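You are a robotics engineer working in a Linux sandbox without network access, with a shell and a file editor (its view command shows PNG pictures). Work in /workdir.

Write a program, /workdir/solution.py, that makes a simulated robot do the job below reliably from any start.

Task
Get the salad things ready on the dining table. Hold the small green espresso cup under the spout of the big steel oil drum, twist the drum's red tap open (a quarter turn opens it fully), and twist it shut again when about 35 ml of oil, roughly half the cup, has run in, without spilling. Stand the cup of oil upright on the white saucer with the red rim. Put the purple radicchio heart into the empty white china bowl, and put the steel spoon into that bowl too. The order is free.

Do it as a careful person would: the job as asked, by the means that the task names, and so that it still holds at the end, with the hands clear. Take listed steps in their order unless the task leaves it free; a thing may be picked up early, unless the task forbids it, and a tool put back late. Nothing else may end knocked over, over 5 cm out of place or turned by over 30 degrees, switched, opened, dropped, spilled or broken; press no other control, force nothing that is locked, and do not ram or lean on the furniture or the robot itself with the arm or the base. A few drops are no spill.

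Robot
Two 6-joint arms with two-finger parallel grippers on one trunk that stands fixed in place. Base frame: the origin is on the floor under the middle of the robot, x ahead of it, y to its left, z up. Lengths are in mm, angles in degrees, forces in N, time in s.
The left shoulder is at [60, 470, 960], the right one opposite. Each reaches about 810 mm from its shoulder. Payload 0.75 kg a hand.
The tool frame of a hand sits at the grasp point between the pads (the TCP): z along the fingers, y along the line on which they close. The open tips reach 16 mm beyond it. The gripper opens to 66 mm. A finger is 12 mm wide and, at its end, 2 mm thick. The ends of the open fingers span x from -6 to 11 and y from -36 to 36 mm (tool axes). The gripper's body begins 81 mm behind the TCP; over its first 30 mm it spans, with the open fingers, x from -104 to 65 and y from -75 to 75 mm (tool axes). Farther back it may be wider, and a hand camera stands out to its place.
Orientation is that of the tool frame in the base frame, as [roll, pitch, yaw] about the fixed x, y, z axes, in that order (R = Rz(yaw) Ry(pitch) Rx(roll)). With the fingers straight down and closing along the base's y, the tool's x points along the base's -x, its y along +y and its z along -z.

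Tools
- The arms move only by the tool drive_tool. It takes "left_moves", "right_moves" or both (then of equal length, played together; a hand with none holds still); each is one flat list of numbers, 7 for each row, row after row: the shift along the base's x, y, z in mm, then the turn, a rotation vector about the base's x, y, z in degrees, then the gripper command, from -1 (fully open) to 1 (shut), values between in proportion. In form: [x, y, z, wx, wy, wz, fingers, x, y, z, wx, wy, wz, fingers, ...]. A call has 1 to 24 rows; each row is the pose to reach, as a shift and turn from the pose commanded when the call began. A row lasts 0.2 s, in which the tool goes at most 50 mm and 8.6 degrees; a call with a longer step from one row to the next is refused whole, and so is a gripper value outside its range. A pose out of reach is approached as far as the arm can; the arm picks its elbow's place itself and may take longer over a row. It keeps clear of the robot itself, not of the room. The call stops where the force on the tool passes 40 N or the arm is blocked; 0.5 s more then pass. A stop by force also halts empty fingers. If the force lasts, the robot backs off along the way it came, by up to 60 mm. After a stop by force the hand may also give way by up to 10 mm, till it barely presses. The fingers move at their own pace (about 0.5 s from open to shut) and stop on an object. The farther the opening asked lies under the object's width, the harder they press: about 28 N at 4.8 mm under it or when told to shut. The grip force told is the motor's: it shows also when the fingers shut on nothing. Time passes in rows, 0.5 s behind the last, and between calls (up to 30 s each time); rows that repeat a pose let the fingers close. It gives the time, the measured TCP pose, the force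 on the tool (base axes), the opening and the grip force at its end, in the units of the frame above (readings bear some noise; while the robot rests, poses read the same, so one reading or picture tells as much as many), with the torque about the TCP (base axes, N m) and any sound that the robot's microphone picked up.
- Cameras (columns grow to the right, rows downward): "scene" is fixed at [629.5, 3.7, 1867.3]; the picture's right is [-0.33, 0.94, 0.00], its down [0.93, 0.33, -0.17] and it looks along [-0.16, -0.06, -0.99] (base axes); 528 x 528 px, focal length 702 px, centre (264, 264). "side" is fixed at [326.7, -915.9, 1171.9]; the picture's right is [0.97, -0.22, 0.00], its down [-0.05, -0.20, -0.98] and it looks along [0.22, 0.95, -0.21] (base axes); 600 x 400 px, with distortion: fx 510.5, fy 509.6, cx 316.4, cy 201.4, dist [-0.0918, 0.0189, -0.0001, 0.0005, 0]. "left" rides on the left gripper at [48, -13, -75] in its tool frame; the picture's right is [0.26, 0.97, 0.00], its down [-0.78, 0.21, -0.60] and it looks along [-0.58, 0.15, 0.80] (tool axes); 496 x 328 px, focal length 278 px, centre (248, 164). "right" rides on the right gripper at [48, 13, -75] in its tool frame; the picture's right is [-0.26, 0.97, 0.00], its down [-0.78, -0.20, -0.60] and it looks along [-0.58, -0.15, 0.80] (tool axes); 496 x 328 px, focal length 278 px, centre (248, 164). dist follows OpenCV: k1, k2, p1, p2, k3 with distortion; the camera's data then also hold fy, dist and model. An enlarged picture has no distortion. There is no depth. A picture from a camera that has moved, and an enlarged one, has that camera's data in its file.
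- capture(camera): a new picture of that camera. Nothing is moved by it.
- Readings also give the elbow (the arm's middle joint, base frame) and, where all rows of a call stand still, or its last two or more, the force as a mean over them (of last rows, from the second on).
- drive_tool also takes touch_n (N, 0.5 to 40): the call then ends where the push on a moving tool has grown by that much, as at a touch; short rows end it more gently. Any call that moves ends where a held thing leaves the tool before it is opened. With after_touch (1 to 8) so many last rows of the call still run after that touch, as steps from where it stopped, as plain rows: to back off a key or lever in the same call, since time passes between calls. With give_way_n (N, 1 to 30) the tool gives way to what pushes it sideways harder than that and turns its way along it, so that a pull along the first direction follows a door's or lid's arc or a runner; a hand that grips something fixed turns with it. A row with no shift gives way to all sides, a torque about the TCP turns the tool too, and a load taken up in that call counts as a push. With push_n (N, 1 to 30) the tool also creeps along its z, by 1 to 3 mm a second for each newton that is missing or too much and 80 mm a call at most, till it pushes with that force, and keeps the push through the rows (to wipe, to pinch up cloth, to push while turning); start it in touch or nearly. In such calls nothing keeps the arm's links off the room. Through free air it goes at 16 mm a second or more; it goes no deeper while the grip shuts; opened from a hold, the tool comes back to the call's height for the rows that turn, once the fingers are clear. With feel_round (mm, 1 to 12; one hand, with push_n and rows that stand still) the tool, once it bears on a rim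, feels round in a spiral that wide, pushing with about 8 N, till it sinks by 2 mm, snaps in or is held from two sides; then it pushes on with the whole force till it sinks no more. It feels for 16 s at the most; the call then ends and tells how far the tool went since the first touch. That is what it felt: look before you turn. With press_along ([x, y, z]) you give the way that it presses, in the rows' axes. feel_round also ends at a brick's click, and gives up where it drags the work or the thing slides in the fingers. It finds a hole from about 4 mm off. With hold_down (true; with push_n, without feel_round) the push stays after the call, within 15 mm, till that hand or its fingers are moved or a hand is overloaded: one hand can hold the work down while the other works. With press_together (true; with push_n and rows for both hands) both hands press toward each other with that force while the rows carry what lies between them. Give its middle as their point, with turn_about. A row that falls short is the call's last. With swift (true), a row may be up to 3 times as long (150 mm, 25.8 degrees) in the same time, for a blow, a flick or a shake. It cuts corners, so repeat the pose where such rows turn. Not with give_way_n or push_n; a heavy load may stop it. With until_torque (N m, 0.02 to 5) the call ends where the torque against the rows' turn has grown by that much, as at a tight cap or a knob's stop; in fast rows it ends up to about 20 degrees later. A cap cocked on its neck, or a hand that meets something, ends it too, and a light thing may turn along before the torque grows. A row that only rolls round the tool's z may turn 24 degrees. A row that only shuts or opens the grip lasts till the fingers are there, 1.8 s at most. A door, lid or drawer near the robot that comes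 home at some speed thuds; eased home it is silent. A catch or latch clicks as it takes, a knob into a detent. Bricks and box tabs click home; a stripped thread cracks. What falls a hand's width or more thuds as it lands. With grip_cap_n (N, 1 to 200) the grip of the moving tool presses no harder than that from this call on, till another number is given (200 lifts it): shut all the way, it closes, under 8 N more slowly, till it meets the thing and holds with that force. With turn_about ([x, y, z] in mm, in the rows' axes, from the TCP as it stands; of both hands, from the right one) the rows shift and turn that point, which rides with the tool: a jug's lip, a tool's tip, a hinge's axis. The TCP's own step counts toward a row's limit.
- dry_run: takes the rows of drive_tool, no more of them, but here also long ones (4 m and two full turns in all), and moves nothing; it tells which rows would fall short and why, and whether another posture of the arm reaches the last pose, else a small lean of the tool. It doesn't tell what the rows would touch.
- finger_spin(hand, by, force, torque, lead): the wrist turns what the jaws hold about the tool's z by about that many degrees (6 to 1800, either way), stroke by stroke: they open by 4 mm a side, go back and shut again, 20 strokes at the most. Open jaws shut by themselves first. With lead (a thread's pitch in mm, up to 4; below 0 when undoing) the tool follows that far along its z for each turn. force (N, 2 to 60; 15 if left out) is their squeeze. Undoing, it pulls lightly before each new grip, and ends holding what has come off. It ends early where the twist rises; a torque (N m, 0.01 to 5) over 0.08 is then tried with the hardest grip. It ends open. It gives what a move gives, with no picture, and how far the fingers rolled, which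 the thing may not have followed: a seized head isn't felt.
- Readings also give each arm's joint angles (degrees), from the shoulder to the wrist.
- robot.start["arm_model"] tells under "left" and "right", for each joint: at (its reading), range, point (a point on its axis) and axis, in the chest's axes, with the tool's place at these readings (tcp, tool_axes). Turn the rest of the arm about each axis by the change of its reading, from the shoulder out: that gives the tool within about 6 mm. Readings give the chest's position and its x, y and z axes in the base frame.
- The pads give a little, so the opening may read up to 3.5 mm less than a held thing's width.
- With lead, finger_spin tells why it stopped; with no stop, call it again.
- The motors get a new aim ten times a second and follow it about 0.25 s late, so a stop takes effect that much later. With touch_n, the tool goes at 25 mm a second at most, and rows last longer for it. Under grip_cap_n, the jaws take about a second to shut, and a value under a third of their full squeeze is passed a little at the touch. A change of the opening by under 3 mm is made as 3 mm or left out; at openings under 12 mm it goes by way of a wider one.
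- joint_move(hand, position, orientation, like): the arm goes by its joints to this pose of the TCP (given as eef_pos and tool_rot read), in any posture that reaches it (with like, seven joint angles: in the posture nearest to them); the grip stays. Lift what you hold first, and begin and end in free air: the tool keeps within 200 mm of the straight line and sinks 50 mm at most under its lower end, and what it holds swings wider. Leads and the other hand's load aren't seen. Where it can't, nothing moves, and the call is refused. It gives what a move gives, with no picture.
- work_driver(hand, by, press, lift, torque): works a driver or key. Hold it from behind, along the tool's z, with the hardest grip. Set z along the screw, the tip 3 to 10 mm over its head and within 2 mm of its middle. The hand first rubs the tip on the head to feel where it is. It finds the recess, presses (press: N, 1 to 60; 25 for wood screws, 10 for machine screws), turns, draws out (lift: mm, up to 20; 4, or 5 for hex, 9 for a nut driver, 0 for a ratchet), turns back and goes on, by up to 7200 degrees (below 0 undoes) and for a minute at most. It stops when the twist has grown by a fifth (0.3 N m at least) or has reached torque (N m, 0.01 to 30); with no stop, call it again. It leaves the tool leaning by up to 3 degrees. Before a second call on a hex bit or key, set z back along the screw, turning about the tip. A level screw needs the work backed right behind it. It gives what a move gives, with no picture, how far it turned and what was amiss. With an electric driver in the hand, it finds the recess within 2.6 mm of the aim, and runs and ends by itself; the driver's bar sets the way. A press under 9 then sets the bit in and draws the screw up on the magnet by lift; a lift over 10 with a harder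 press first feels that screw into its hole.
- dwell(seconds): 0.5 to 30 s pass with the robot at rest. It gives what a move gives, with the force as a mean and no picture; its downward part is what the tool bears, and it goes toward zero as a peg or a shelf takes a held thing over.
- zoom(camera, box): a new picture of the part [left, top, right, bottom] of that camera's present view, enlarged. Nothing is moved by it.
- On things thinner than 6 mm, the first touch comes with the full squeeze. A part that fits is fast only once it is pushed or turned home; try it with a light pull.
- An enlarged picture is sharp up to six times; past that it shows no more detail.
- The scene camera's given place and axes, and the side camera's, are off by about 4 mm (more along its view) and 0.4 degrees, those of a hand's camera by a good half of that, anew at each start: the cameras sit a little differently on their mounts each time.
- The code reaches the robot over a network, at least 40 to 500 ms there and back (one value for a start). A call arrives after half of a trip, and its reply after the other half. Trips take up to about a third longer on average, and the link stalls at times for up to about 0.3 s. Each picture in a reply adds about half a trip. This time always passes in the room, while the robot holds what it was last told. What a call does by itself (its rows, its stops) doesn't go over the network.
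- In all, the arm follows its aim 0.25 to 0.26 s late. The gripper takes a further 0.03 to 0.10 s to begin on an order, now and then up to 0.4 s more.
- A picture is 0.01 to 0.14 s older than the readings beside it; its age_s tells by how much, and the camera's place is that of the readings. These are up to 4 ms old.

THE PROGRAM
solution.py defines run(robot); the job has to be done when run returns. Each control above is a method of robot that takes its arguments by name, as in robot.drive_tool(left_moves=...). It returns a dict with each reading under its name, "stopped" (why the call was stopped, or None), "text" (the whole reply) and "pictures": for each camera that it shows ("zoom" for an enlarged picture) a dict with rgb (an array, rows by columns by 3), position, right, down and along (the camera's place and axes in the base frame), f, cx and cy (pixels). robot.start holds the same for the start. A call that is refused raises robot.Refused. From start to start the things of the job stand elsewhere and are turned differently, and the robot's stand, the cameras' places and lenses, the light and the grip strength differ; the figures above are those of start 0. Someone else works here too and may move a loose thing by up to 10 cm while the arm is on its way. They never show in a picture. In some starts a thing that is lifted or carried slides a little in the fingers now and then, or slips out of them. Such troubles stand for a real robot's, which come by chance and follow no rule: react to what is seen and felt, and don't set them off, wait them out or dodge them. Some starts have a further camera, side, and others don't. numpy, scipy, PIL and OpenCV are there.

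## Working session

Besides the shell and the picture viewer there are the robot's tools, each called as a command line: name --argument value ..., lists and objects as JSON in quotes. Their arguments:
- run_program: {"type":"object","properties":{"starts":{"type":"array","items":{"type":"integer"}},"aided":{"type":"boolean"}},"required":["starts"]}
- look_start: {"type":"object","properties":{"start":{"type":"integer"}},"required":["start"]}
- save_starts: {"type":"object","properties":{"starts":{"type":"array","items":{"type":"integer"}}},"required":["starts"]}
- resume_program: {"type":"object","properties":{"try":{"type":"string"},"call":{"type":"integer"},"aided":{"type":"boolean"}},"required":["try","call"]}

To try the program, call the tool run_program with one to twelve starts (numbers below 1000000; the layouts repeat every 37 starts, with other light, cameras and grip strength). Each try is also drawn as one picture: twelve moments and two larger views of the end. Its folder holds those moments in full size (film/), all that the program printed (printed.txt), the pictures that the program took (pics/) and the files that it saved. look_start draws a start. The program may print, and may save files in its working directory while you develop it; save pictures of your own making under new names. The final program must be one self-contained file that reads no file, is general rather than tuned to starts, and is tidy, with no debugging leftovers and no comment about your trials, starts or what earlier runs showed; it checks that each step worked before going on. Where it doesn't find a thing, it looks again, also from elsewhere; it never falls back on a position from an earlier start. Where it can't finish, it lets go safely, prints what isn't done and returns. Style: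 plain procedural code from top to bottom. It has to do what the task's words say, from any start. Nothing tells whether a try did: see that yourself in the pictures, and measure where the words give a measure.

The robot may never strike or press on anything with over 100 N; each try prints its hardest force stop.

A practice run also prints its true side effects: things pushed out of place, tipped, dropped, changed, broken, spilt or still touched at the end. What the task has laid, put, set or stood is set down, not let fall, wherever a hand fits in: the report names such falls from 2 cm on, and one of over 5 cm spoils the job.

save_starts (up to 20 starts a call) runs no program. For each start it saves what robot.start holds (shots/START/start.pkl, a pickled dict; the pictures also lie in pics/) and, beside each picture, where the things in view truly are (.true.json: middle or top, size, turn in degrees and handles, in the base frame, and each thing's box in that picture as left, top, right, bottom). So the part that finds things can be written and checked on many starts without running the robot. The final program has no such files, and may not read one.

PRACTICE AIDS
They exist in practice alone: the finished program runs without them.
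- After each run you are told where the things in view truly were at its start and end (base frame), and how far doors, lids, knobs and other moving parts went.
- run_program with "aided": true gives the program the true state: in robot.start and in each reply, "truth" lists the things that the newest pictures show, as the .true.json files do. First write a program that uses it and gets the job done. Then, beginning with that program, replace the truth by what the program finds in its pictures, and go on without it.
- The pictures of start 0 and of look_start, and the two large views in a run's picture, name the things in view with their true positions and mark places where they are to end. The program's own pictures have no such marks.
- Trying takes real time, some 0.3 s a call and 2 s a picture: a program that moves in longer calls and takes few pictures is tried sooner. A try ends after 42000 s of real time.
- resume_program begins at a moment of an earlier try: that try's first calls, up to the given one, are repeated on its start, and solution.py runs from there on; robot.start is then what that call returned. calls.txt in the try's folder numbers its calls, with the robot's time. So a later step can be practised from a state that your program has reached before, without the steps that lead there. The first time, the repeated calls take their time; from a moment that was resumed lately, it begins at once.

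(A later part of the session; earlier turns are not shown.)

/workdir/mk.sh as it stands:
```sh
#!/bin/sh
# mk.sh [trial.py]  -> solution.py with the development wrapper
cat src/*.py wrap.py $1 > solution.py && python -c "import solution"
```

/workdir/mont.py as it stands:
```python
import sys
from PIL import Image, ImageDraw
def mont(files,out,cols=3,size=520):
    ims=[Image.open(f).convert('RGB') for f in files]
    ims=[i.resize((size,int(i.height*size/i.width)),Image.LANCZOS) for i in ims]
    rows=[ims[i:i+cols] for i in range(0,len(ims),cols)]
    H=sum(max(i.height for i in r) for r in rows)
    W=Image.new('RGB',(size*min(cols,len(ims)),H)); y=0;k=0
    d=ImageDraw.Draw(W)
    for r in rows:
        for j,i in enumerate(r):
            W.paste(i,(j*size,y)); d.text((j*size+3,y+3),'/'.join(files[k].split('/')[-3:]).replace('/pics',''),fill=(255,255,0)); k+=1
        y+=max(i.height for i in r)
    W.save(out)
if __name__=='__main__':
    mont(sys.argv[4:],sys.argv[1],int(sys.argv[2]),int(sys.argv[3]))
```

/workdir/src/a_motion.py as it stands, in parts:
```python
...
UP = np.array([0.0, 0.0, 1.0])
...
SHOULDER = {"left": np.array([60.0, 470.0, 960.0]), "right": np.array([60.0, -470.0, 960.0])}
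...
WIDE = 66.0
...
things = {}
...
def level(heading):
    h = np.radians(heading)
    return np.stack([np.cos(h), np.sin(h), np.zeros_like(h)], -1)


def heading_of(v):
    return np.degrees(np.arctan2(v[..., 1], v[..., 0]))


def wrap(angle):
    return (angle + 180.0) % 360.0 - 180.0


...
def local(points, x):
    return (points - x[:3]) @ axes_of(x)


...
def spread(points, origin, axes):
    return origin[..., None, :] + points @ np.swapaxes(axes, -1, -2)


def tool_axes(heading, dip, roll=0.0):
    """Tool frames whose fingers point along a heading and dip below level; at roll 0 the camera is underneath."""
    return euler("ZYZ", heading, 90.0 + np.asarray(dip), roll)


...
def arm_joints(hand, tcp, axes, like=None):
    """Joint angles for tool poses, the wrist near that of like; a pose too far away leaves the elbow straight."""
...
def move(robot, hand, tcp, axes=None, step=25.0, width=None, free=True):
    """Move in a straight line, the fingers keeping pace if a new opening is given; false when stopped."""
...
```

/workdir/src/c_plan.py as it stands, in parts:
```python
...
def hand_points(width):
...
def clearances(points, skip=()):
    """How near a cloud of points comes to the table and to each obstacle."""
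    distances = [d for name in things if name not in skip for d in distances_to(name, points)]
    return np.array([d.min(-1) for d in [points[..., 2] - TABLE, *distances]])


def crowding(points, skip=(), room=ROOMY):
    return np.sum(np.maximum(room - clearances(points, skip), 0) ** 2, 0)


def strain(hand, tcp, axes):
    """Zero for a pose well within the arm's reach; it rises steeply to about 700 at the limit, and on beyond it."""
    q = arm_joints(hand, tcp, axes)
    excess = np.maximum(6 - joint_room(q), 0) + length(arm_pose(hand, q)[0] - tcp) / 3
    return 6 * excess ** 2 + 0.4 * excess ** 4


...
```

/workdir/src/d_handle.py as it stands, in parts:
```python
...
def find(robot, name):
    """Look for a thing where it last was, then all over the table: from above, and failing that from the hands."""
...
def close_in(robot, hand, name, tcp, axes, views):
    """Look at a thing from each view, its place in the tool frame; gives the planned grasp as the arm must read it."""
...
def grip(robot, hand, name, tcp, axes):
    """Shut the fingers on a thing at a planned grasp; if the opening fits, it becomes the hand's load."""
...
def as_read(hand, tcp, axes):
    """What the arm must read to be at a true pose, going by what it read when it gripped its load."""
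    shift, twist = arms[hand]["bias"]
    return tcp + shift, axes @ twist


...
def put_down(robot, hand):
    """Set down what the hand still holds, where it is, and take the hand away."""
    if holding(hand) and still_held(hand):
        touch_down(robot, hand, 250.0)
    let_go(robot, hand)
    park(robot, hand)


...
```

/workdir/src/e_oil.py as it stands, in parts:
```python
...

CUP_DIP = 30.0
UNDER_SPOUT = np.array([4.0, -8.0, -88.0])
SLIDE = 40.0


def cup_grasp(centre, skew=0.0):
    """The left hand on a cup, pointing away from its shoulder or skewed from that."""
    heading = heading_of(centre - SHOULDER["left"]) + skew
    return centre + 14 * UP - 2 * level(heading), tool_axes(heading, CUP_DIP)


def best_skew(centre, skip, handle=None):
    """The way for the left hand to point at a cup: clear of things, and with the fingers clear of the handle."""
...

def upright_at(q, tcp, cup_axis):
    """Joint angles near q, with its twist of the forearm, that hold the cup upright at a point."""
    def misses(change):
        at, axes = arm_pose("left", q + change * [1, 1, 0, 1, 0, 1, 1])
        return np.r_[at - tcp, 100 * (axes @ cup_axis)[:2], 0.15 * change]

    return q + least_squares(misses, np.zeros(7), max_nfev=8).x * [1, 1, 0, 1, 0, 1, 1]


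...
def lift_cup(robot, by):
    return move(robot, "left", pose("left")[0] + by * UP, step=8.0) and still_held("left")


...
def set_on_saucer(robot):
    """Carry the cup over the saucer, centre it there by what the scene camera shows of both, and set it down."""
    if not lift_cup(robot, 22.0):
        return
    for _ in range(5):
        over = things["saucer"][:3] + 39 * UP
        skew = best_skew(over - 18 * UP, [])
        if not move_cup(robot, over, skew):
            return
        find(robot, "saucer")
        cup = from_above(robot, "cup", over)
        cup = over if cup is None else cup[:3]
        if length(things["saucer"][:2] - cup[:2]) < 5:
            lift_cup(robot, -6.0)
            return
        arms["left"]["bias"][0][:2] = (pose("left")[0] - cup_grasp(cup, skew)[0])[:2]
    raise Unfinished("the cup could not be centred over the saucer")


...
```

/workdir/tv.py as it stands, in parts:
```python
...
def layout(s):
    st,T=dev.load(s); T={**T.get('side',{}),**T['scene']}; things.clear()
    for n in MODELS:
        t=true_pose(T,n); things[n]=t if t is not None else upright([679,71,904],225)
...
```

```bash
cd /workdir && cat > tc3.py <<'E'
import warnings; warnings.simplefilter('ignore')
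exec(open('tv.py').read().split("def "+"one")[0])
for s in (15,19):
    layout(s); things.pop('spoon'); things.pop('radicchio'); cup=things['cup']; print(s,cup,local(cup[:3],things['lever']))
    for sk in range(-90,91,10):
        tcp,axes=cup_grasp(cup[:3],float(sk))
        print(sk,'off',round(abs(wrap(cup[3]-heading_of(axes[:,2])))),arm_joints('left',tcp,axes).round(),round(float(strain('left',tcp,axes))),np.minimum(*[clearances(spread(hand_points(WIDE),tcp-b*axes[:,2],axes),['cup']) for b in (0,50)]).round())
E
python tc3.py; python mont.py /tmp/m.png 2 700 shots/15/pics/000_scene.png shots/19/pics/000_scene.png
```

```text
15 [ 466.6  106.8  816.  -127.     0.     0. ] [  74.7 -125.3  -88. ]
-90 off 5 [  24.   63.    0.   49.   56.   93. -118.] 166 [ 20.  47.  46.  48. -26.  -6. 246.  55. 364. 244.  68.]
-80 off 5 [  23.   56.    0.   64.   60.   82. -120.] 0 [ 20.  57.  55.  59.   8.  -3. 270.  32. 367. 258.  62.]
-70 off 15 [  23.   50.    0.   75. -114.  -72.   58.] 0 [ 20.  69.  67.  70.  24.  14. 282.  12. 371. 261.  57.]
-60 off 25 [  23.   46.    0.   85. -107.  -63.   56.] 0 [ 20.  82.  81.  84.  46.  12. 292.  -4. 376. 263.  53.]
-50 off 35 [ 25.  42.   0.  94. -98. -54.  53.] 0 [ 20.  94.  91.  95.  69.  13. 305. -16. 382. 266.  50.]
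-40 off 45 [ 26.  38.   0. 102. -86. -46.  48.] 0 [ 20. 101.  97. 100.  83.  27. 316.  -7. 386. 270.  48.]
-30 off 55 [ 29.  36.   0. 107. -70. -38.  41.] 0 [ 20. 107. 102. 103.  93.  40. 318. -13. 380. 276.  46.]
-20 off 65 [ 33.  34.   0. 112. -51. -33.  30.] 0 [ 20. 111. 106. 105. 105.  54. 320. -13. 374. 281.  45.]
-10 off 75 [ 37.  32.   0. 115. -27. -29.  17.] 0 [ 20. 116. 110. 109. 118.  69. 324.  -7. 370. 284.  41.]
0 off 85 [ 42.  32.   0. 116.   0. -28.  -0.] 0 [ 20. 121. 115. 114. 125.  84. 328. -12. 366. 278.  34.]
10 off 95 [ 46.  32.   0. 115.  27. -29. -17.] 0 [ 20. 124. 120. 119. 126.  90. 334.  -6. 363. 273.  28.]
20 off 105 [ 51.  34.   0. 112.  51. -33. -30.] 0 [ 20. 119. 126. 125. 129.  93. 340.  14. 362. 268.  25.]
30 off 115 [ 54.  36.   0. 107.  70. -38. -41.] 0 [ 20. 114. 126. 128. 133.  94. 336.  32. 353. 264.  22.]
40 off 125 [ 57.  38.   0. 102.  86. -46. -48.] 0 [ 20. 109. 121. 122. 137.  96. 330.  46. 340. 262.   7.]
50 off 135 [ 59.  42.   0.  94.  98. -54. -53.] 0 [ 20. 104. 115. 117. 143.  99. 325.  58. 329. 261.   5.]
60 off 145 [ 60.  46.   0.  85. 107. -63. -56.] 0 [ 20.  99. 110. 111. 149. 104. 321.  67. 319. 251.   5.]
70 off 155 [ 60.  50.   0.  75. 114. -72. -58.] 0 [ 20.  92. 106. 107. 145. 109. 318.  80. 299. 238.   5.]
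80 off 165 [ 60.  56.   0.  64. -60.  82. 120.] 0 [ 20.  84. 103. 104. 139. 115. 317.  95. 276. 227.   5.]
90 off 175 [ 60.  63.   0.  49. -56.  93. 118.] 166 [ 20.  75.  97. 102. 134. 115. 310. 101. 257. 216.   5.]
19 [518.4  47.9 816.  -46.    0.    0. ] [ 79.7 -47.1 -88. ]
-90 off 87 [  27.   81.    0.   12.   58.  102. -101.] 406311 [  20.   -7.   -8.   -4. -101.   -3.  169.  135.  304.  169.   24.]
-80 off 77 [ 26.  81.   0.  12.  60.  94. -96.] 93011 [ 20.  -7.  -6.   0. -62.  -5. 193. 112. 308. 182.  23.]
-70 off 67 [  26.   68.    0.   39.   62.   78. -103.] 235 [ 20.  -6.  -5.  -3. -20.  -1. 210.  92. 312. 183.  21.]
-60 off 57 [  27.   59.    0.   57.   67.   66. -108.] 0 [ 20.   8.   1.   9.  -5.  -1. 220.  71. 318. 185.  19.]
-50 off 47 [  28.   53.    0.   70. -106.  -54.   69.] 0 [ 20.  19.  16.  21.  15.   6. 231.  51. 324. 189.  18.]
-40 off 37 [ 30.  49.   0.  79. -96. -44.  65.] 0 [ 20.  28.  25.  31.  39.  20. 245.  37. 321. 193.  18.]
-30 off 27 [ 32.  45.   0.  86. -84. -34.  59.] 0 [ 20.  38.  32.  39.  57.  27. 250.  28. 315. 198.   5.]
-20 off 17 [ 35.  43.   0.  91. -66. -26.  49.] 0 [ 20.  46.  41.  44.  68.  38. 251.  27. 309. 204.   5.]
-10 off 7 [ 39.  41.   0.  94. -39. -19.  30.] 0 [ 20.  53.  47.  48.  79.  52. 254.  27. 305. 206.   5.]
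0 off 3 [ 43.  41.   0.  96.   0. -17.  -0.] 0 [ 20.  59.  54.  53.  91.  67. 259.  29. 302. 200.   5.]
10 off 13 [ 46.  41.   0.  94.  39. -19. -30.] 0 [ 20.  64.  59.  56. 105.  80. 264.  55. 300. 195.   5.]
20 off 23 [ 50.  43.   0.  91.  66. -26. -49.] 0 [ 20.  69.  64.  60. 106.  94. 269.  60. 297. 190.   5.]
30 off 33 [ 53.  45.   0.  86.  84. -34. -59.] 0 [ 20.  73.  69.  65. 108.  99. 272.  78. 284. 186.   5.]
40 off 43 [ 56.  49.   0.  79.  96. -44. -65.] 0 [ 20.  71.  74.  71. 111. 101. 266. 102. 272. 184.   5.]
50 off 53 [ 57.  53.   0.  70. 106. -54. -69.] 0 [ 20.  66.  79.  76. 116. 104. 261. 122. 262. 183.   5.]
60 off 63 [ 58.  59.   0.  57. -67.  66. 108.] 0 [ 20.  62.  82.  79. 121. 107. 256. 136. 248. 174.   5.]
70 off 73 [ 59.  68.   0.  39. -62.  78. 103.] 235 [ 20.  57.  77.  73. 127. 112. 253. 145. 226. 161.  19.]
80 off 83 [ 59.  81.   0.  12. -60.  94.  96.] 93011 [ 20.  53.  72.  67. 130. 118. 250. 157. 204. 150.  18.]
90 off 93 [ 58.  81.   0.  12. -58. 102. 101.] 406311 [ 20.  48.  67.  62. 124. 121. 249. 170. 187. 139.  19.]
```

View /tmp/m.png

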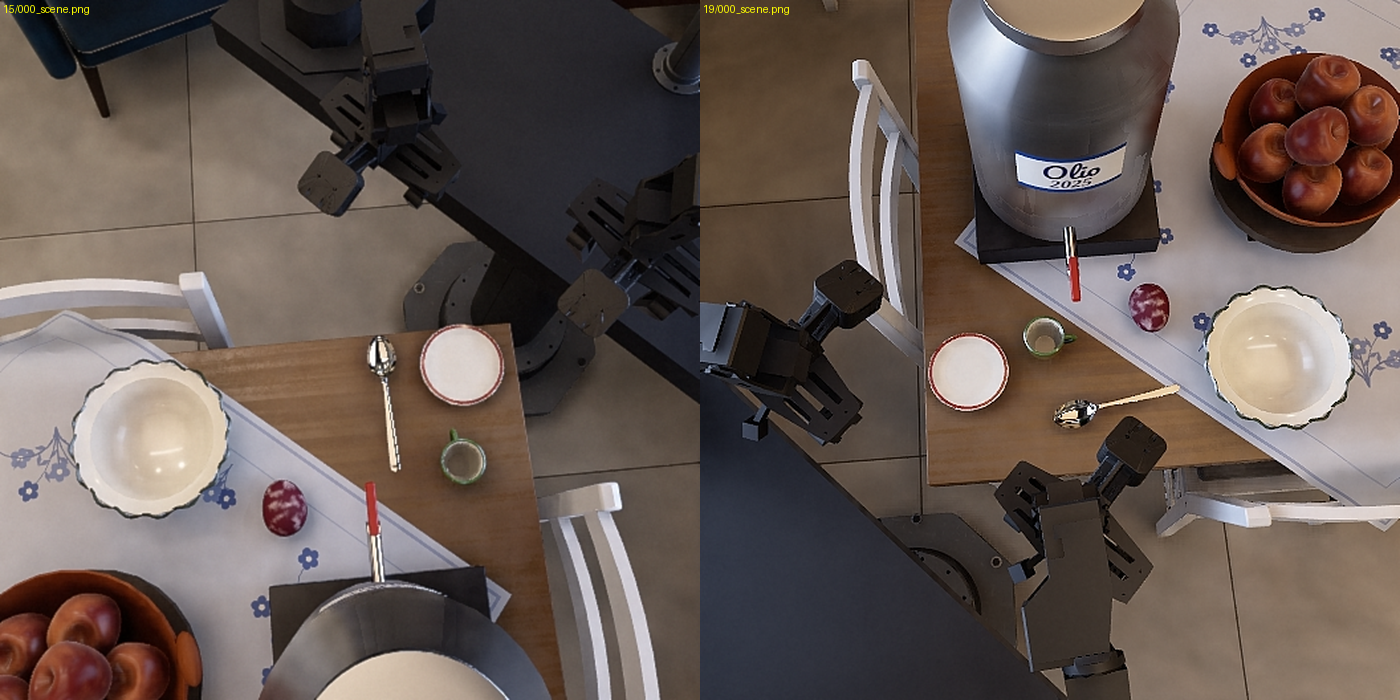

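```bash
cd /workdir && python - <<'E'
p='src/e_oil.py'; s=open(p).read()
old=s[s.index('def cup_grasp('):s.index('def upright_at(')]
new='''def cup_grasp(centre, skew=0.0, dip=CUP_DIP):
    """The left hand on a cup, pointing away from its shoulder or skewed from that."""
    heading = heading_of(centre - SHOULDER["left"]) + skew
    return centre + 14 * UP - 2 * level(heading), tool_axes(heading, dip)


def skew_costs(centre, skip=()):
    tcp, axes = cup_grasp(centre, SKEWS)
    crowd = sum(crowding(spread(hand_points(WIDE), tcp - back * axes[..., 2], axes), skip) for back in (0, 50))
    return crowd + strain("left", tcp, axes) + 0.05 * SKEWS ** 2


def take_cup(robot, tcp, axes):
    goal = close_in(robot, "left", "cup", tcp, axes, [(-8, 0, 60), (-3, 0, 28)])
    return goal and move(robot, "left", *goal, step=8.0, free=False) and grip(robot, "left", "cup", tcp, axes)


def turn_cup(robot, centre):
    """Take the cup from above, where its handle is less in the way, and turn it on the spot."""
    if take_cup(robot, *cup_grasp(centre, -35.0, 60.0)) and lift_cup(robot, 10.0):
        move(robot, "left", *as_read("left", *cup_grasp(centre + 10 * UP, 30.0, 60.0)), step=10.0)
    put_down(robot, "left")


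def pick_cup(robot):
    """Take the cup from the side, with its handle ahead of the fingers or between them."""
    for turns_left in (2, 1, 0):
        find(robot, "cup")
        cup = things["cup"]
        off = np.abs(wrap(cup[3] - heading_of(cup[:3] - SHOULDER["left"]) - SKEWS))
        plain = skew_costs(cup[:3], ["cup"])
        costs = plain + 3 * np.maximum(np.minimum(off - 42, 154 - off), 0) ** 2
        if costs.min() < plain.min() + 500 or not turns_left:
            return take_cup(robot, *cup_grasp(cup[:3], SKEWS[costs.argmin()]))
        turn_cup(robot, cup[:3])


'''
s=s.replace(old,new)
s=s.replace('''CUP_DIP = 30.0
''','''CUP_DIP = 30.0
SKEWS = np.arange(-46.0, 47.0, 2.0)
''')
s=s.replace("skew = best_skew(over - 18 * UP, [])","skew = SKEWS[skew_costs(over - 18 * UP).argmin()]")
open(p,'w').write(s)
E
cat > tc3.py <<'E'
import warnings; warnings.simplefilter('ignore')
exec(open('tv.py').read().split("def "+"one")[0])
def pl(cup):
    off = np.abs(wrap(cup[3] - heading_of(cup[:3] - SHOULDER["left"]) - SKEWS)); plain=skew_costs(cup[:3],['cup']); costs = plain + 3 * np.maximum(np.minimum(off - 42, 154 - off), 0) ** 2
    k=costs.argmin(); return f'skew {SKEWS[k]:.0f} off {off[k]:.0f} extra {costs.min()-plain.min():.0f} plain {plain[k]:.0f}'
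for s in range(27):
    layout(s); things.pop('spoon'); things.pop('radicchio'); cup=things['cup']
    c=[clearances(spread(hand_points(WIDE),*cup_grasp(cup[:3],k,60.)),['cup'])[1:].min() for k in (-35.,0.,30.)]
    print(s,pl(cup),'| turned',pl(cup+[0,0,0,65,0,0]),np.round(c),arm_joints('left',*cup_grasp(cup[:3],-35.,60.)).round())
E
python tc3.py; ./mk.sh
```

```text
0 skew 32 off 36 extra 0 plain 52 | turned skew 32 off 29 extra 0 plain 52 [-15.  -6.   6.] [ 35.  23.   0. 112.  44.  30. -79.]
1 skew 28 off 147 extra 189 plain 149 | turned skew 32 off 152 extra 36 plain 125 [20. 18. 19.] [ 33.  33.   0.  94.  35.  36. -68.]
2 skew 18 off 165 extra 0 plain 16 | turned skew 36 off 148 extra 176 plain 100 [35. 33. 34.] [ 36.  37.   0.  85.  32.  39. -64.]
3 skew 22 off 149 extra 159 plain 255 | turned skew 26 off 150 extra 42 plain 183 [18. 21. 23.] [ 29.  42.   0.  76.  29.  43. -60.]
4 skew 28 off 147 extra 232 plain 146 | turned skew 34 off 154 extra 2 plain 58 [20. 18. 19.] [ 33.  33.   0.  94.  35.  36. -68.]
5 skew 28 off 147 extra 232 plain 146 | turned skew 34 off 154 extra 2 plain 58 [20. 18. 19.] [ 33.  33.   0.  94.  35.  36. -68.]
6 skew 22 off 158 extra 0 plain 24 | turned skew 34 off 149 extra 242 plain 181 [21. 31. 31.] [ 36.  31.   0.  96.  36.  35. -69.]
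7 skew 28 off 147 extra 232 plain 146 | turned skew 34 off 154 extra 2 plain 58 [20. 18. 19.] [ 33.  33.   0.  94.  35.  36. -68.]
8 skew 24 off 149 extra 161 plain 144 | turned skew 32 off 154 extra 6 plain 51 [13. 19. 19.] [ 34.  31.   0.  96.  36.  35. -69.]
9 skew 32 off 41 extra 0 plain 56 | turned skew 32 off 24 extra 0 plain 56 [-12.  -2.   5.] [ 35.  24.   0. 110.  43.  31. -78.]
10 skew 22 off 147 extra 232 plain 112 | turned skew 28 off 154 extra 3 plain 39 [18. 24. 25.] [ 26.  26.   0. 105.  40.  32. -75.]
11 skew 28 off 147 extra 209 plain 146 | turned skew 32 off 152 extra 17 plain 81 [20. 18. 19.] [ 33.  33.   0.  94.  35.  36. -68.]
12 skew 24 off 146 extra 278 plain 123 | turned skew 30 off 155 extra 0 plain 47 [ 9. 20. 19.] [ 34.  30.   0.  98.  37.  34. -70.]
13 skew 28 off 147 extra 232 plain 146 | turned skew 34 off 154 extra 2 plain 58 [20. 18. 19.] [ 33.  33.   0.  94.  35.  36. -68.]
14 skew -4 off 162 extra 0 plain 1 | turned skew 18 off 155 extra 249 plain 250 [38. 48. 55.] [ 32.  44.   0.  72.  28.  44. -59.]
15 skew -46 off 39 extra 1188 plain 1217 | turned skew 22 off 42 extra 3 plain 32 [34. 35. 36.] [ 35.  34.   0.  90.  34.  37. -66.]
16 skew 28 off 147 extra 209 plain 146 | turned skew 32 off 152 extra 17 plain 81 [20. 18. 19.] [ 33.  33.   0.  94.  35.  36. -68.]
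17 skew 28 off 147 extra 232 plain 146 | turned skew 34 off 154 extra 2 plain 58 [20. 18. 19.] [ 33.  33.   0.  94.  35.  36. -68.]
18 skew 28 off 147 extra 232 plain 146 | turned skew 34 off 154 extra 2 plain 58 [20. 18. 19.] [ 33.  33.   0.  94.  35.  36. -68.]
19 skew -40 off 37 extra 0 plain 84 | turned skew 20 off 42 extra 169 plain 254 [10. 40. 41.] [ 36.  49.   0.  63.  26.  48. -56.]
20 skew 28 off 147 extra 232 plain 146 | turned skew 34 off 154 extra 2 plain 58 [20. 18. 19.] [ 33.  33.   0.  94.  35.  36. -68.]
21 skew 24 off 29 extra 0 plain 43 | turned skew 24 off 36 extra 0 plain 43 [21. 16. 20.] [ 35.  32.   0.  94.  35.  36. -68.]
22 skew 12 off 19 extra 0 plain 16 | turned skew 16 off 42 extra 5 plain 21 [19. 17. 23.] [ 38.  31.   0.  97.  37.  35. -70.]
23 skew 28 off 147 extra 232 plain 146 | turned skew 34 off 154 extra 2 plain 58 [20. 18. 19.] [ 33.  33.   0.  94.  35.  36. -68.]
24 skew 28 off 147 extra 232 plain 146 | turned skew 34 off 154 extra 2 plain 58 [20. 18. 19.] [ 33.  33.   0.  94.  35.  36. -68.]
25 skew 28 off 147 extra 232 plain 146 | turned skew 34 off 154 extra 2 plain 58 [20. 18. 19.] [ 33.  33.   0.  94.  35.  36. -68.]
26 skew 24 off 17 extra 0 plain 38 | turned skew 30 off 42 extra 16 plain 53 [ 8. 18. 20.] [ 31.  38.   0.  84.  32.  39. -63.]
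```

```bash
cd /workdir && ls && wc -l src/*.py wrap.py
```

```text
core.py
dev.py
e8.py
g1.py
geo.py
kk.py
lay.py
m1.py
mk.sh
mont.py
o2.py
old
pics
runs
shots
solution.py
src
start0
summ.py
t3.py
t5.py
t6.py
t7.py
tc.py
tc2.py
tc3.py
tj.py
tl.py
tl2.py
tl3.py
tn.py
to.py
tp.py
tp2.py
tp3.py
tp4.py
tq.py
tr1.py
tr2.py
tr3.py
tr4.py
tr5.py
ts.py
tsp.py
tsp2.py
tv.py
vis.py
wrap.py
  277 src/a_motion.py
  251 src/b_vision.py
  110 src/c_plan.py
  232 src/d_handle.py
  328 src/e_oil.py
   41 src/f_run.py
   90 wrap.py
 1329 total
```

```bash
cd /workdir && cat src/a_motion.py src/c_plan.py
```

```text
"""Put the radicchio and the spoon into the bowl, fill the cup at the oil tap and stand it on the saucer.

Lengths are in mm and angles in degrees. A thing's pose is [x, y, z, yaw, tilt about x, tilt about y].
"""
import cv2
import numpy as np
from scipy.optimize import differential_evolution, least_squares
from scipy.signal import fftconvolve
from scipy.spatial.transform import Rotation

UP = np.array([0.0, 0.0, 1.0])
TABLE = 790.0
SHOULDER = {"left": np.array([60.0, 470.0, 960.0]), "right": np.array([60.0, -470.0, 960.0])}
MIRROR = {"left": -1.0, "right": 1.0}
UPPER_ARM, FOREARM, WRIST, ELBOW_KINK = 305.85, 300.0, 199.7, 11.23
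DEAD_BAND = np.array([0.11, 1.15, 0.0, 0.3, 0.2, 0.14, 0.2])
USUAL_SAG = np.array([0.0, 1.5, 0.0, 0.45, 0.0, 0.1, 0.0])
SAG_SPREAD = np.array([0.1, 0.6, 0.0, 0.3, 0.0, 0.2, 0.0])
PARKED = np.array([10.0, -30.0, 0.0, 125.0, 0.0, 50.0, 0.0])
WIDE = 66.0

# Joint friction reads as a force, most of all in a quick move of a stretched arm: a stopped move is redone slower.
PACES = (1.0, 0.5, 0.25)

arms = {}
things = {}


class Unfinished(Exception):
    """A step that could not be done."""


# Geometry

def unit(v):
    v = np.asarray(v, float)
    return v / np.maximum(np.linalg.norm(v, axis=-1, keepdims=True), 1e-9)


def length(v):
    return np.linalg.norm(v, axis=-1)


def dot(a, b):
    return np.sum(a * b, axis=-1)


def turn(rotation_vector):
    return Rotation.from_rotvec(rotation_vector, degrees=True).as_matrix()


def turn_of(matrix):
    return Rotation.from_matrix(matrix).as_rotvec(degrees=True)


def euler(order, *angles):
    angles = np.stack(np.broadcast_arrays(*angles), -1).astype(float)
    matrices = Rotation.from_euler(order, angles.reshape(-1, len(order)), degrees=True).as_matrix()
    return matrices.reshape(angles.shape[:-1] + (3, 3))


def level(heading):
    h = np.radians(heading)
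    return np.stack([np.cos(h), np.sin(h), np.zeros_like(h)], -1)


def heading_of(v):
    return np.degrees(np.arctan2(v[..., 1], v[..., 0]))


def wrap(angle):
    return (angle + 180.0) % 360.0 - 180.0


def grid(*values):
    return np.stack(np.meshgrid(*values, indexing="ij"), -1).reshape(-1, len(values)).astype(float)


def ring(radius, z, count=36):
    return radius * level(np.arange(count) * 360.0 / count) + z * UP


def axes_of(x):
    return turn([x[4], x[5], 0]) @ turn([0, 0, x[3]])


def placed(points, x):
    return np.asarray(points, float) @ axes_of(x).T + x[:3]


def local(points, x):
    return (points - x[:3]) @ axes_of(x)


def upright(point, yaw=0.0):
    return np.r_[point, yaw, 0.0, 0.0]


def spread(points, origin, axes):
    return origin[..., None, :] + points @ np.swapaxes(axes, -1, -2)


def tool_axes(heading, dip, roll=0.0):
    """Tool frames whose fingers point along a heading and dip below level; at roll 0 the camera is underneath."""
    return euler("ZYZ", heading, 90.0 + np.asarray(dip), roll)


# Arms

def arm_pose(hand, q):
    q = np.moveaxis(q, -1, 0)
    side = MIRROR[hand]
    upper, fore = (euler("ZY", side * q[0], q[1] + bend) for bend in (ELBOW_KINK, q[3]))
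    axes = fore @ euler("ZYZ", side * q[4], q[5], side * q[6])
    return SHOULDER[hand] + UPPER_ARM * upper[..., 2] + FOREARM * fore[..., 2] + WRIST * axes[..., 2], axes


def arm_joints(hand, tcp, axes, like=None):
    """Joint angles for tool poses, the wrist near that of like; a pose too far away leaves the elbow straight."""
    side = MIRROR[hand]
    fingers = axes[..., 2]
    for _ in range(1 if like is None else 3):
        wrist = tcp - WRIST * fingers - SHOULDER[hand]
        span = np.clip(length(wrist), 100.0, UPPER_ARM + FOREARM - 0.01)
        rise = np.arccos((UPPER_ARM ** 2 + span ** 2 - FOREARM ** 2) / (2 * UPPER_ARM * span))
        bend = np.degrees(rise + np.arcsin(np.clip(UPPER_ARM * np.sin(rise) / FOREARM, -1, 1)))
        lean = np.degrees(np.arctan2(length(wrist[..., :2]), wrist[..., 2]) - rise)
        fore = euler("ZY", heading_of(wrist), lean + bend)
        inner = np.swapaxes(fore, -1, -2) @ axes
        before, steady = (0.0, 0.0) if like is None else (side * like[4], 0.003)
        off = (inner[..., 0, 2] + 1j * inner[..., 1, 2]) * np.exp(-1j * np.radians(before))
        twist = before + np.angle(off ** 2 + steady, deg=True) / 2
        inner = np.swapaxes(euler("ZY", twist, 0.0), -1, -2) @ inner
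        pitch = np.degrees(np.arctan2(inner[..., 0, 2], inner[..., 2, 2]))
        roll = np.degrees(np.arctan2(inner[..., 1, 0], inner[..., 1, 1]))
        fingers = (fore @ euler("ZY", twist, pitch))[..., 2]
    if like is None:
        flip = np.abs(twist) + np.abs(roll) > 180
        twist, pitch, roll = wrap(twist + 180 * flip), np.where(flip, -pitch, pitch), wrap(roll + 180 * flip)
    else:
        roll = side * like[6] + wrap(roll - side * like[6])
    return np.stack([side * heading_of(wrist), lean - ELBOW_KINK, 0 * lean, bend + ELBOW_KINK,
                     side * twist, pitch, side * roll], -1)


def joint_room(q):
    """Degrees left before the nearest joint limit; the elbow's is where the arm is nearly straight."""
    q = np.moveaxis(q, -1, 0)
    return np.min([69.5 - q[1], (q[3] - 24) / 2.5, (170 - np.abs(q[4])) / 3, (100 - np.abs(q[5])) / 3,
                   (170 - np.abs(q[6])) / 3], 0)


def take_readings(reply):
    for hand, arm in arms.items():
        arm["tcp"] = np.array(reply[hand + "_eef_pos"], float)
        arm["axes"] = Rotation.from_euler("xyz", reply[hand + "_tool_rot"], degrees=True).as_matrix()
        arm["joints"] = arm_joints(hand, arm["tcp"], arm["axes"], reply[hand + "_joint angles"])
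        arm["gap"] = reply[hand + "_finger_gap"]


def pose(hand):
    return arms[hand]["tcp"], arms[hand]["axes"]


def short_steps(hand, before, aim):
    """Joint angles on the way to an aim, no farther apart than a row can go."""
    (a, from_axes), (b, to_axes) = arm_pose(hand, before), arm_pose(hand, aim)
    if length(b - a) < 46 and length(turn_of(to_axes @ from_axes.T)) < 7.3:
        return [aim]
    middle = (before + aim) / 2
    return short_steps(hand, before, middle) + short_steps(hand, middle, aim)


def drive(robot, hand, aims, widths=None, **options):
    """Command joint angles and finger openings, one set a row, in as few calls as may be; false when stopped."""
    arm = arms[hand]
    widths = np.broadcast_to(arm["width"] if widths is None else widths, len(aims))
    steps = [(q, width) for before, aim, width in zip([arm["aim"], *aims], aims, widths)
             for q in short_steps(hand, before, aim)]
    while steps:
        tcp, axes = arm_pose(hand, arm["aim"])
        rows = []
        while steps and len(rows) < 24 and (not rows or length(rows[-1][3:6]) < 70):
            aim, width = steps.pop(0)
            row_tcp, row_axes = arm_pose(hand, aim)
            rows.append(np.r_[row_tcp - tcp, turn_of(row_axes @ axes.T), np.clip(1 - 2 * width / WIDE, -1, 1)])
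        reply = robot.drive_tool(**{hand + "_moves": np.ravel(rows).tolist()}, **options)
        take_readings(reply)
        arm.update(aim=arm["joints"] - arm["sag"] if reply["stopped"] else aim, width=width)
        if reply["stopped"]:
            return False
    if np.abs(arm["aim"] - arm["joints"]).max() > 45:
        arm["aim"] = arm_joints(hand, *arm_pose(hand, arm["aim"]), arm["joints"])
    return True


def follow(robot, hand, path, widths=None, free=True):
    """Go through joint angles, leading each joint by its friction and its sag; the sag is learnt in free air."""
    arm = arms[hand]
    first = last = arm["joints"]
    lead = np.clip(arm["aim"] + arm["sag"] - first, -DEAD_BAND, DEAD_BAND)
    aims = []
    for q in path:
        lead = np.clip(lead + 25 * (q - last), -DEAD_BAND, DEAD_BAND)
        aims.append(q + lead - arm["sag"])
        last = q
    if not drive(robot, hand, aims, widths):
        return False
    if free:
        behind = arm["aim"] - arm["joints"]
        sliding = (np.abs(lead) == DEAD_BAND) & ((arm["joints"] - first) * np.sign(lead) > 0.1)
        lead = np.where(sliding, lead, np.clip(behind + arm["sag"], -DEAD_BAND, DEAD_BAND))
        arm["sag"] = np.clip(0.4 * arm["sag"] + 0.6 * (lead - behind), USUAL_SAG - SAG_SPREAD, USUAL_SAG + SAG_SPREAD)
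    return True


def eased(count):
    t = np.arange(1, count + 2)[:, None].clip(max=count) / count
    return t * t * (3 - 2 * t)


def line(hand, tcp, axes, step):
    """Joint angles along a straight line towards a tool pose, at most step mm apart, as far as the arm reaches."""
    start, start_axes = pose(hand)
    stops = np.linspace(tcp, start, 60)
    ends = arm_joints(hand, stops, axes)
    tcp = stops[np.argmax((ends[:, 1] < 70.2) & (ends[:, 3] > 22))]
    swing = turn_of(axes @ start_axes.T)
    path = [arms[hand]["joints"]]
    for t in eased(int(1.5 * max(length(tcp - start) / step, length(swing) / min(6.0, step / 2.5))) + 2):
        path.append(arm_joints(hand, start + t * (tcp - start), turn(t * swing) @ start_axes, path[-1]))
    return np.array(path[1:])


def move(robot, hand, tcp, axes=None, step=25.0, width=None, free=True):
    """Move in a straight line, the fingers keeping pace if a new opening is given; false when stopped."""
    arm = arms[hand]
    axes = arm["axes"] if axes is None else axes
    for pace in PACES:
        path = line(hand, tcp, axes, step * pace)
        widths = None if width is None else arm["width"] + eased(len(path) - 1)[:, 0] * (width - arm["width"])
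        if follow(robot, hand, path, widths, free):
            return True
    return False


def trim_height(robot, hand, z):
    """Set the tool's height with the elbow alone, which has far less friction than the shoulder."""
    arm, elbow = arms[hand], np.eye(7)[3]
    for _ in range(4):
        if abs(z - arm["tcp"][2]) < 1.3:
            return
        rise = arm_pose(hand, arm["joints"] + elbow)[0][2] - arm["tcp"][2]
        follow(robot, hand, [arm["joints"] + elbow * (z - arm["tcp"][2]) / rise] * 2)


def swivel(robot, hand, q, offsets, width=None):
    """Swing the arm from q about its base alone, which keeps its height, through offsets to its left, one a row.

    Gives the offset that the tool has reached.
    """
    out = arm_pose(hand, q)[0] - SHOULDER[hand]
    per_degree = np.radians(length(out[:2]))
    drive(robot, hand, q - arms[hand]["sag"] + np.outer(offsets, np.eye(7)[0]) * MIRROR[hand] / per_degree, width)
    return (heading_of(arms[hand]["tcp"] - SHOULDER[hand]) - heading_of(out)) * per_degree


def set_fingers(robot, hand, width, rows=4, **options):
    drive(robot, hand, [arms[hand]["aim"]] * rows, width, **options)
    return arms[hand]["gap"]


def swing_to(robot, hand, q):
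    tcp, axes = arm_pose(hand, q)
    orientation = Rotation.from_matrix(axes).as_euler("xyz", degrees=True)
    take_readings(robot.joint_move(hand=hand, position=tcp.tolist(), orientation=orientation.tolist(), like=q.tolist()))
    arms[hand].update(aim=q, sag=USUAL_SAG)


# Planning

ROOMY = 20.0

# The hand behind its fingers, as ranges of x, y and z in the tool frame: rails, cameras and wrist.
HAND_BODY = [((-35, 32), (-74, 74), (-96, -88)), ((-22, 22), (-74, 74), (-88, -66)), ((44, 65), (-25, 25), (-94, -72)),
             ((-107, -57), (-23, 23), (-135, -95)), ((-30, 28), (-35, 35), (-220, -96))]

# Obstacles, as ranges of x, y and z and a corner radius in each thing's own frame. The tap's frame also holds
# what stands around it: pipe, spout, drum, block, fruit bowl and two chair backs.
BLOCKS = {
    "cup": [((-28, 28), (-28, 28), (-26, 26), 28), ((20, 50), (-5, 5), (-16, 21), 4)],
    "saucer": [((-58, 58), (-58, 58), (-13, 2), 58)],
    "radicchio": [((-35, 35), (-28, 28), (-26, 24), 28)],
    "spoon": [((-94, 31), (-6, 6), (-9, 6), 5), ((31, 95), (-20, 20), (-9, 8), 19)],
    "bowl": [((-101, 101), (-101, 101), (-74, 4), 101)],
    "lever": [((-65, 53), (-8, 8), (-14, 6), 0), ((-65, 12), (-9, 9), (-32, -14), 0), ((-7, 7), (-7, 7), (-52, -32), 7),
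              ((-325, -61), (-132, 132), (-114, 326), 132), ((-330, -58), (-136, 136), (-114, -63), 0),
              ((-325, 25), (180, 530), (-114, 106), 175), ((-380, 38), (-320, -262), (-900, -12), 0),
              ((322, 385), (190, 600), (-900, -30), 0)],
}
BOWL_WALL = [(0, -67), (40, -67), (62, -52), (72, -34), (80, -7), (100, 3)]


def hand_parts(width):
    """The hand as blocks of eight corners in the tool frame, the two fingers first."""
    tip, middle, root = (grid(xs, np.add(ys, width / 2), [z]) for xs, ys, z in
                         (((-7, 8), (0, 3), 16), ((-29, 27), (7, 24), -45), ((-22, 22), (7, 25), -66)))
    fingers = [np.vstack(ends) * [1, side, 1] for ends in ((tip, middle), (middle, root)) for side in (1, -1)]
    return fingers + [grid(*ranges) for ranges in HAND_BODY]


def hand_points(width):
    points = []
    for corners in hand_parts(width):
        block = corners.reshape(2, 2, 2, 3)
        for _ in range(3):
            block = np.moveaxis(np.linspace(*block, int(length(block[1] - block[0]).max() / 22) + 2), 0, 2)
        points.append(block.reshape(-1, 3))
    return np.vstack(points)


def corner_distance(a, b):
    return np.sqrt(np.maximum(a, 0) ** 2 + np.maximum(b, 0) ** 2) + np.minimum(np.maximum(a, b), 0)


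def distances_to(name, points):
    """Signed distances from points to each block of a thing."""
    p = np.moveaxis(local(points, things[name]), -1, 0).astype(np.float32, order="C")
    distances = []
    for *ranges, radius in BLOCKS[name]:
        x, y, z = (np.abs(at - (low + high) / 2) - (high - low) / 2 for at, (low, high) in zip(p, ranges))
        distances.append(corner_distance(corner_distance(x + radius, y + radius) - radius, z))
    if name == "bowl":
        out = np.hypot(p[0], p[1])
        over = [((p[2] - z0) * (r1 - r0) - (out - r0) * (z1 - z0)) / float(np.hypot(r1 - r0, z1 - z0))
                for (r0, z0), (r1, z1) in zip(BOWL_WALL, BOWL_WALL[1:])]
        distances = [np.max([distances[0], np.min(over[:-1], 0), over[-1]], 0)]
    return distances


def clearances(points, skip=()):
    """How near a cloud of points comes to the table and to each obstacle."""
    distances = [d for name in things if name not in skip for d in distances_to(name, points)]
    return np.array([d.min(-1) for d in [points[..., 2] - TABLE, *distances]])


def crowding(points, skip=(), room=ROOMY):
    return np.sum(np.maximum(room - clearances(points, skip), 0) ** 2, 0)


def strain(hand, tcp, axes):
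    """Zero for a pose well within the arm's reach; it rises steeply to about 700 at the limit, and on beyond it."""
    q = arm_joints(hand, tcp, axes)
    excess = np.maximum(6 - joint_room(q), 0) + length(arm_pose(hand, q)[0] - tcp) / 3
    return 6 * excess ** 2 + 0.4 * excess ** 4


def best_of(cost, bounds):
    found = differential_evolution(lambda x: cost(*x), bounds, strategy="randtobest1bin", popsize=20, maxiter=70, tol=0.0,
                                   recombination=0.9, seed=0, polish=False, vectorized=True, updating="deferred")
    return found.x, found.fun


def way_out(axes):
    """The direction in which a hand backs away: between straight up and back along its fingers."""
    return unit(UP - axes[..., 2])


def travel(robot, hand, q, skip=()):
    """Go by the joints, leaning the arm back on the way as far as it takes to pass over things."""
    arm = arms[hand]
    points = np.vstack([hand_points(arm["gap"]), arm["load"]])
    for pace in PACES:
        t = eased(int(max(length(arm_pose(hand, q)[0] - arm["tcp"]) / 22, np.abs(q - arm["joints"]).max() / 4) / pace) + 4)
        for lean in range(0, 40, 5):
            path = arm["joints"] + t * (q - arm["joints"]) - np.sin(np.pi * t) * [0, lean, 0, 0, 0, 0, 0]
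            room = clearances(spread(points, *arm_pose(hand, np.vstack([arm["joints"], path]))), skip)
            if np.all(room.min(1) > np.minimum(room[:, [0, -1]].min(1) - 3, 30)):
                break
        if follow(robot, hand, path):
            return True
    return False


def park(robot, hand):
    if np.abs(arms[hand]["joints"] - PARKED).max() > 6:
        travel(robot, hand, PARKED)
```

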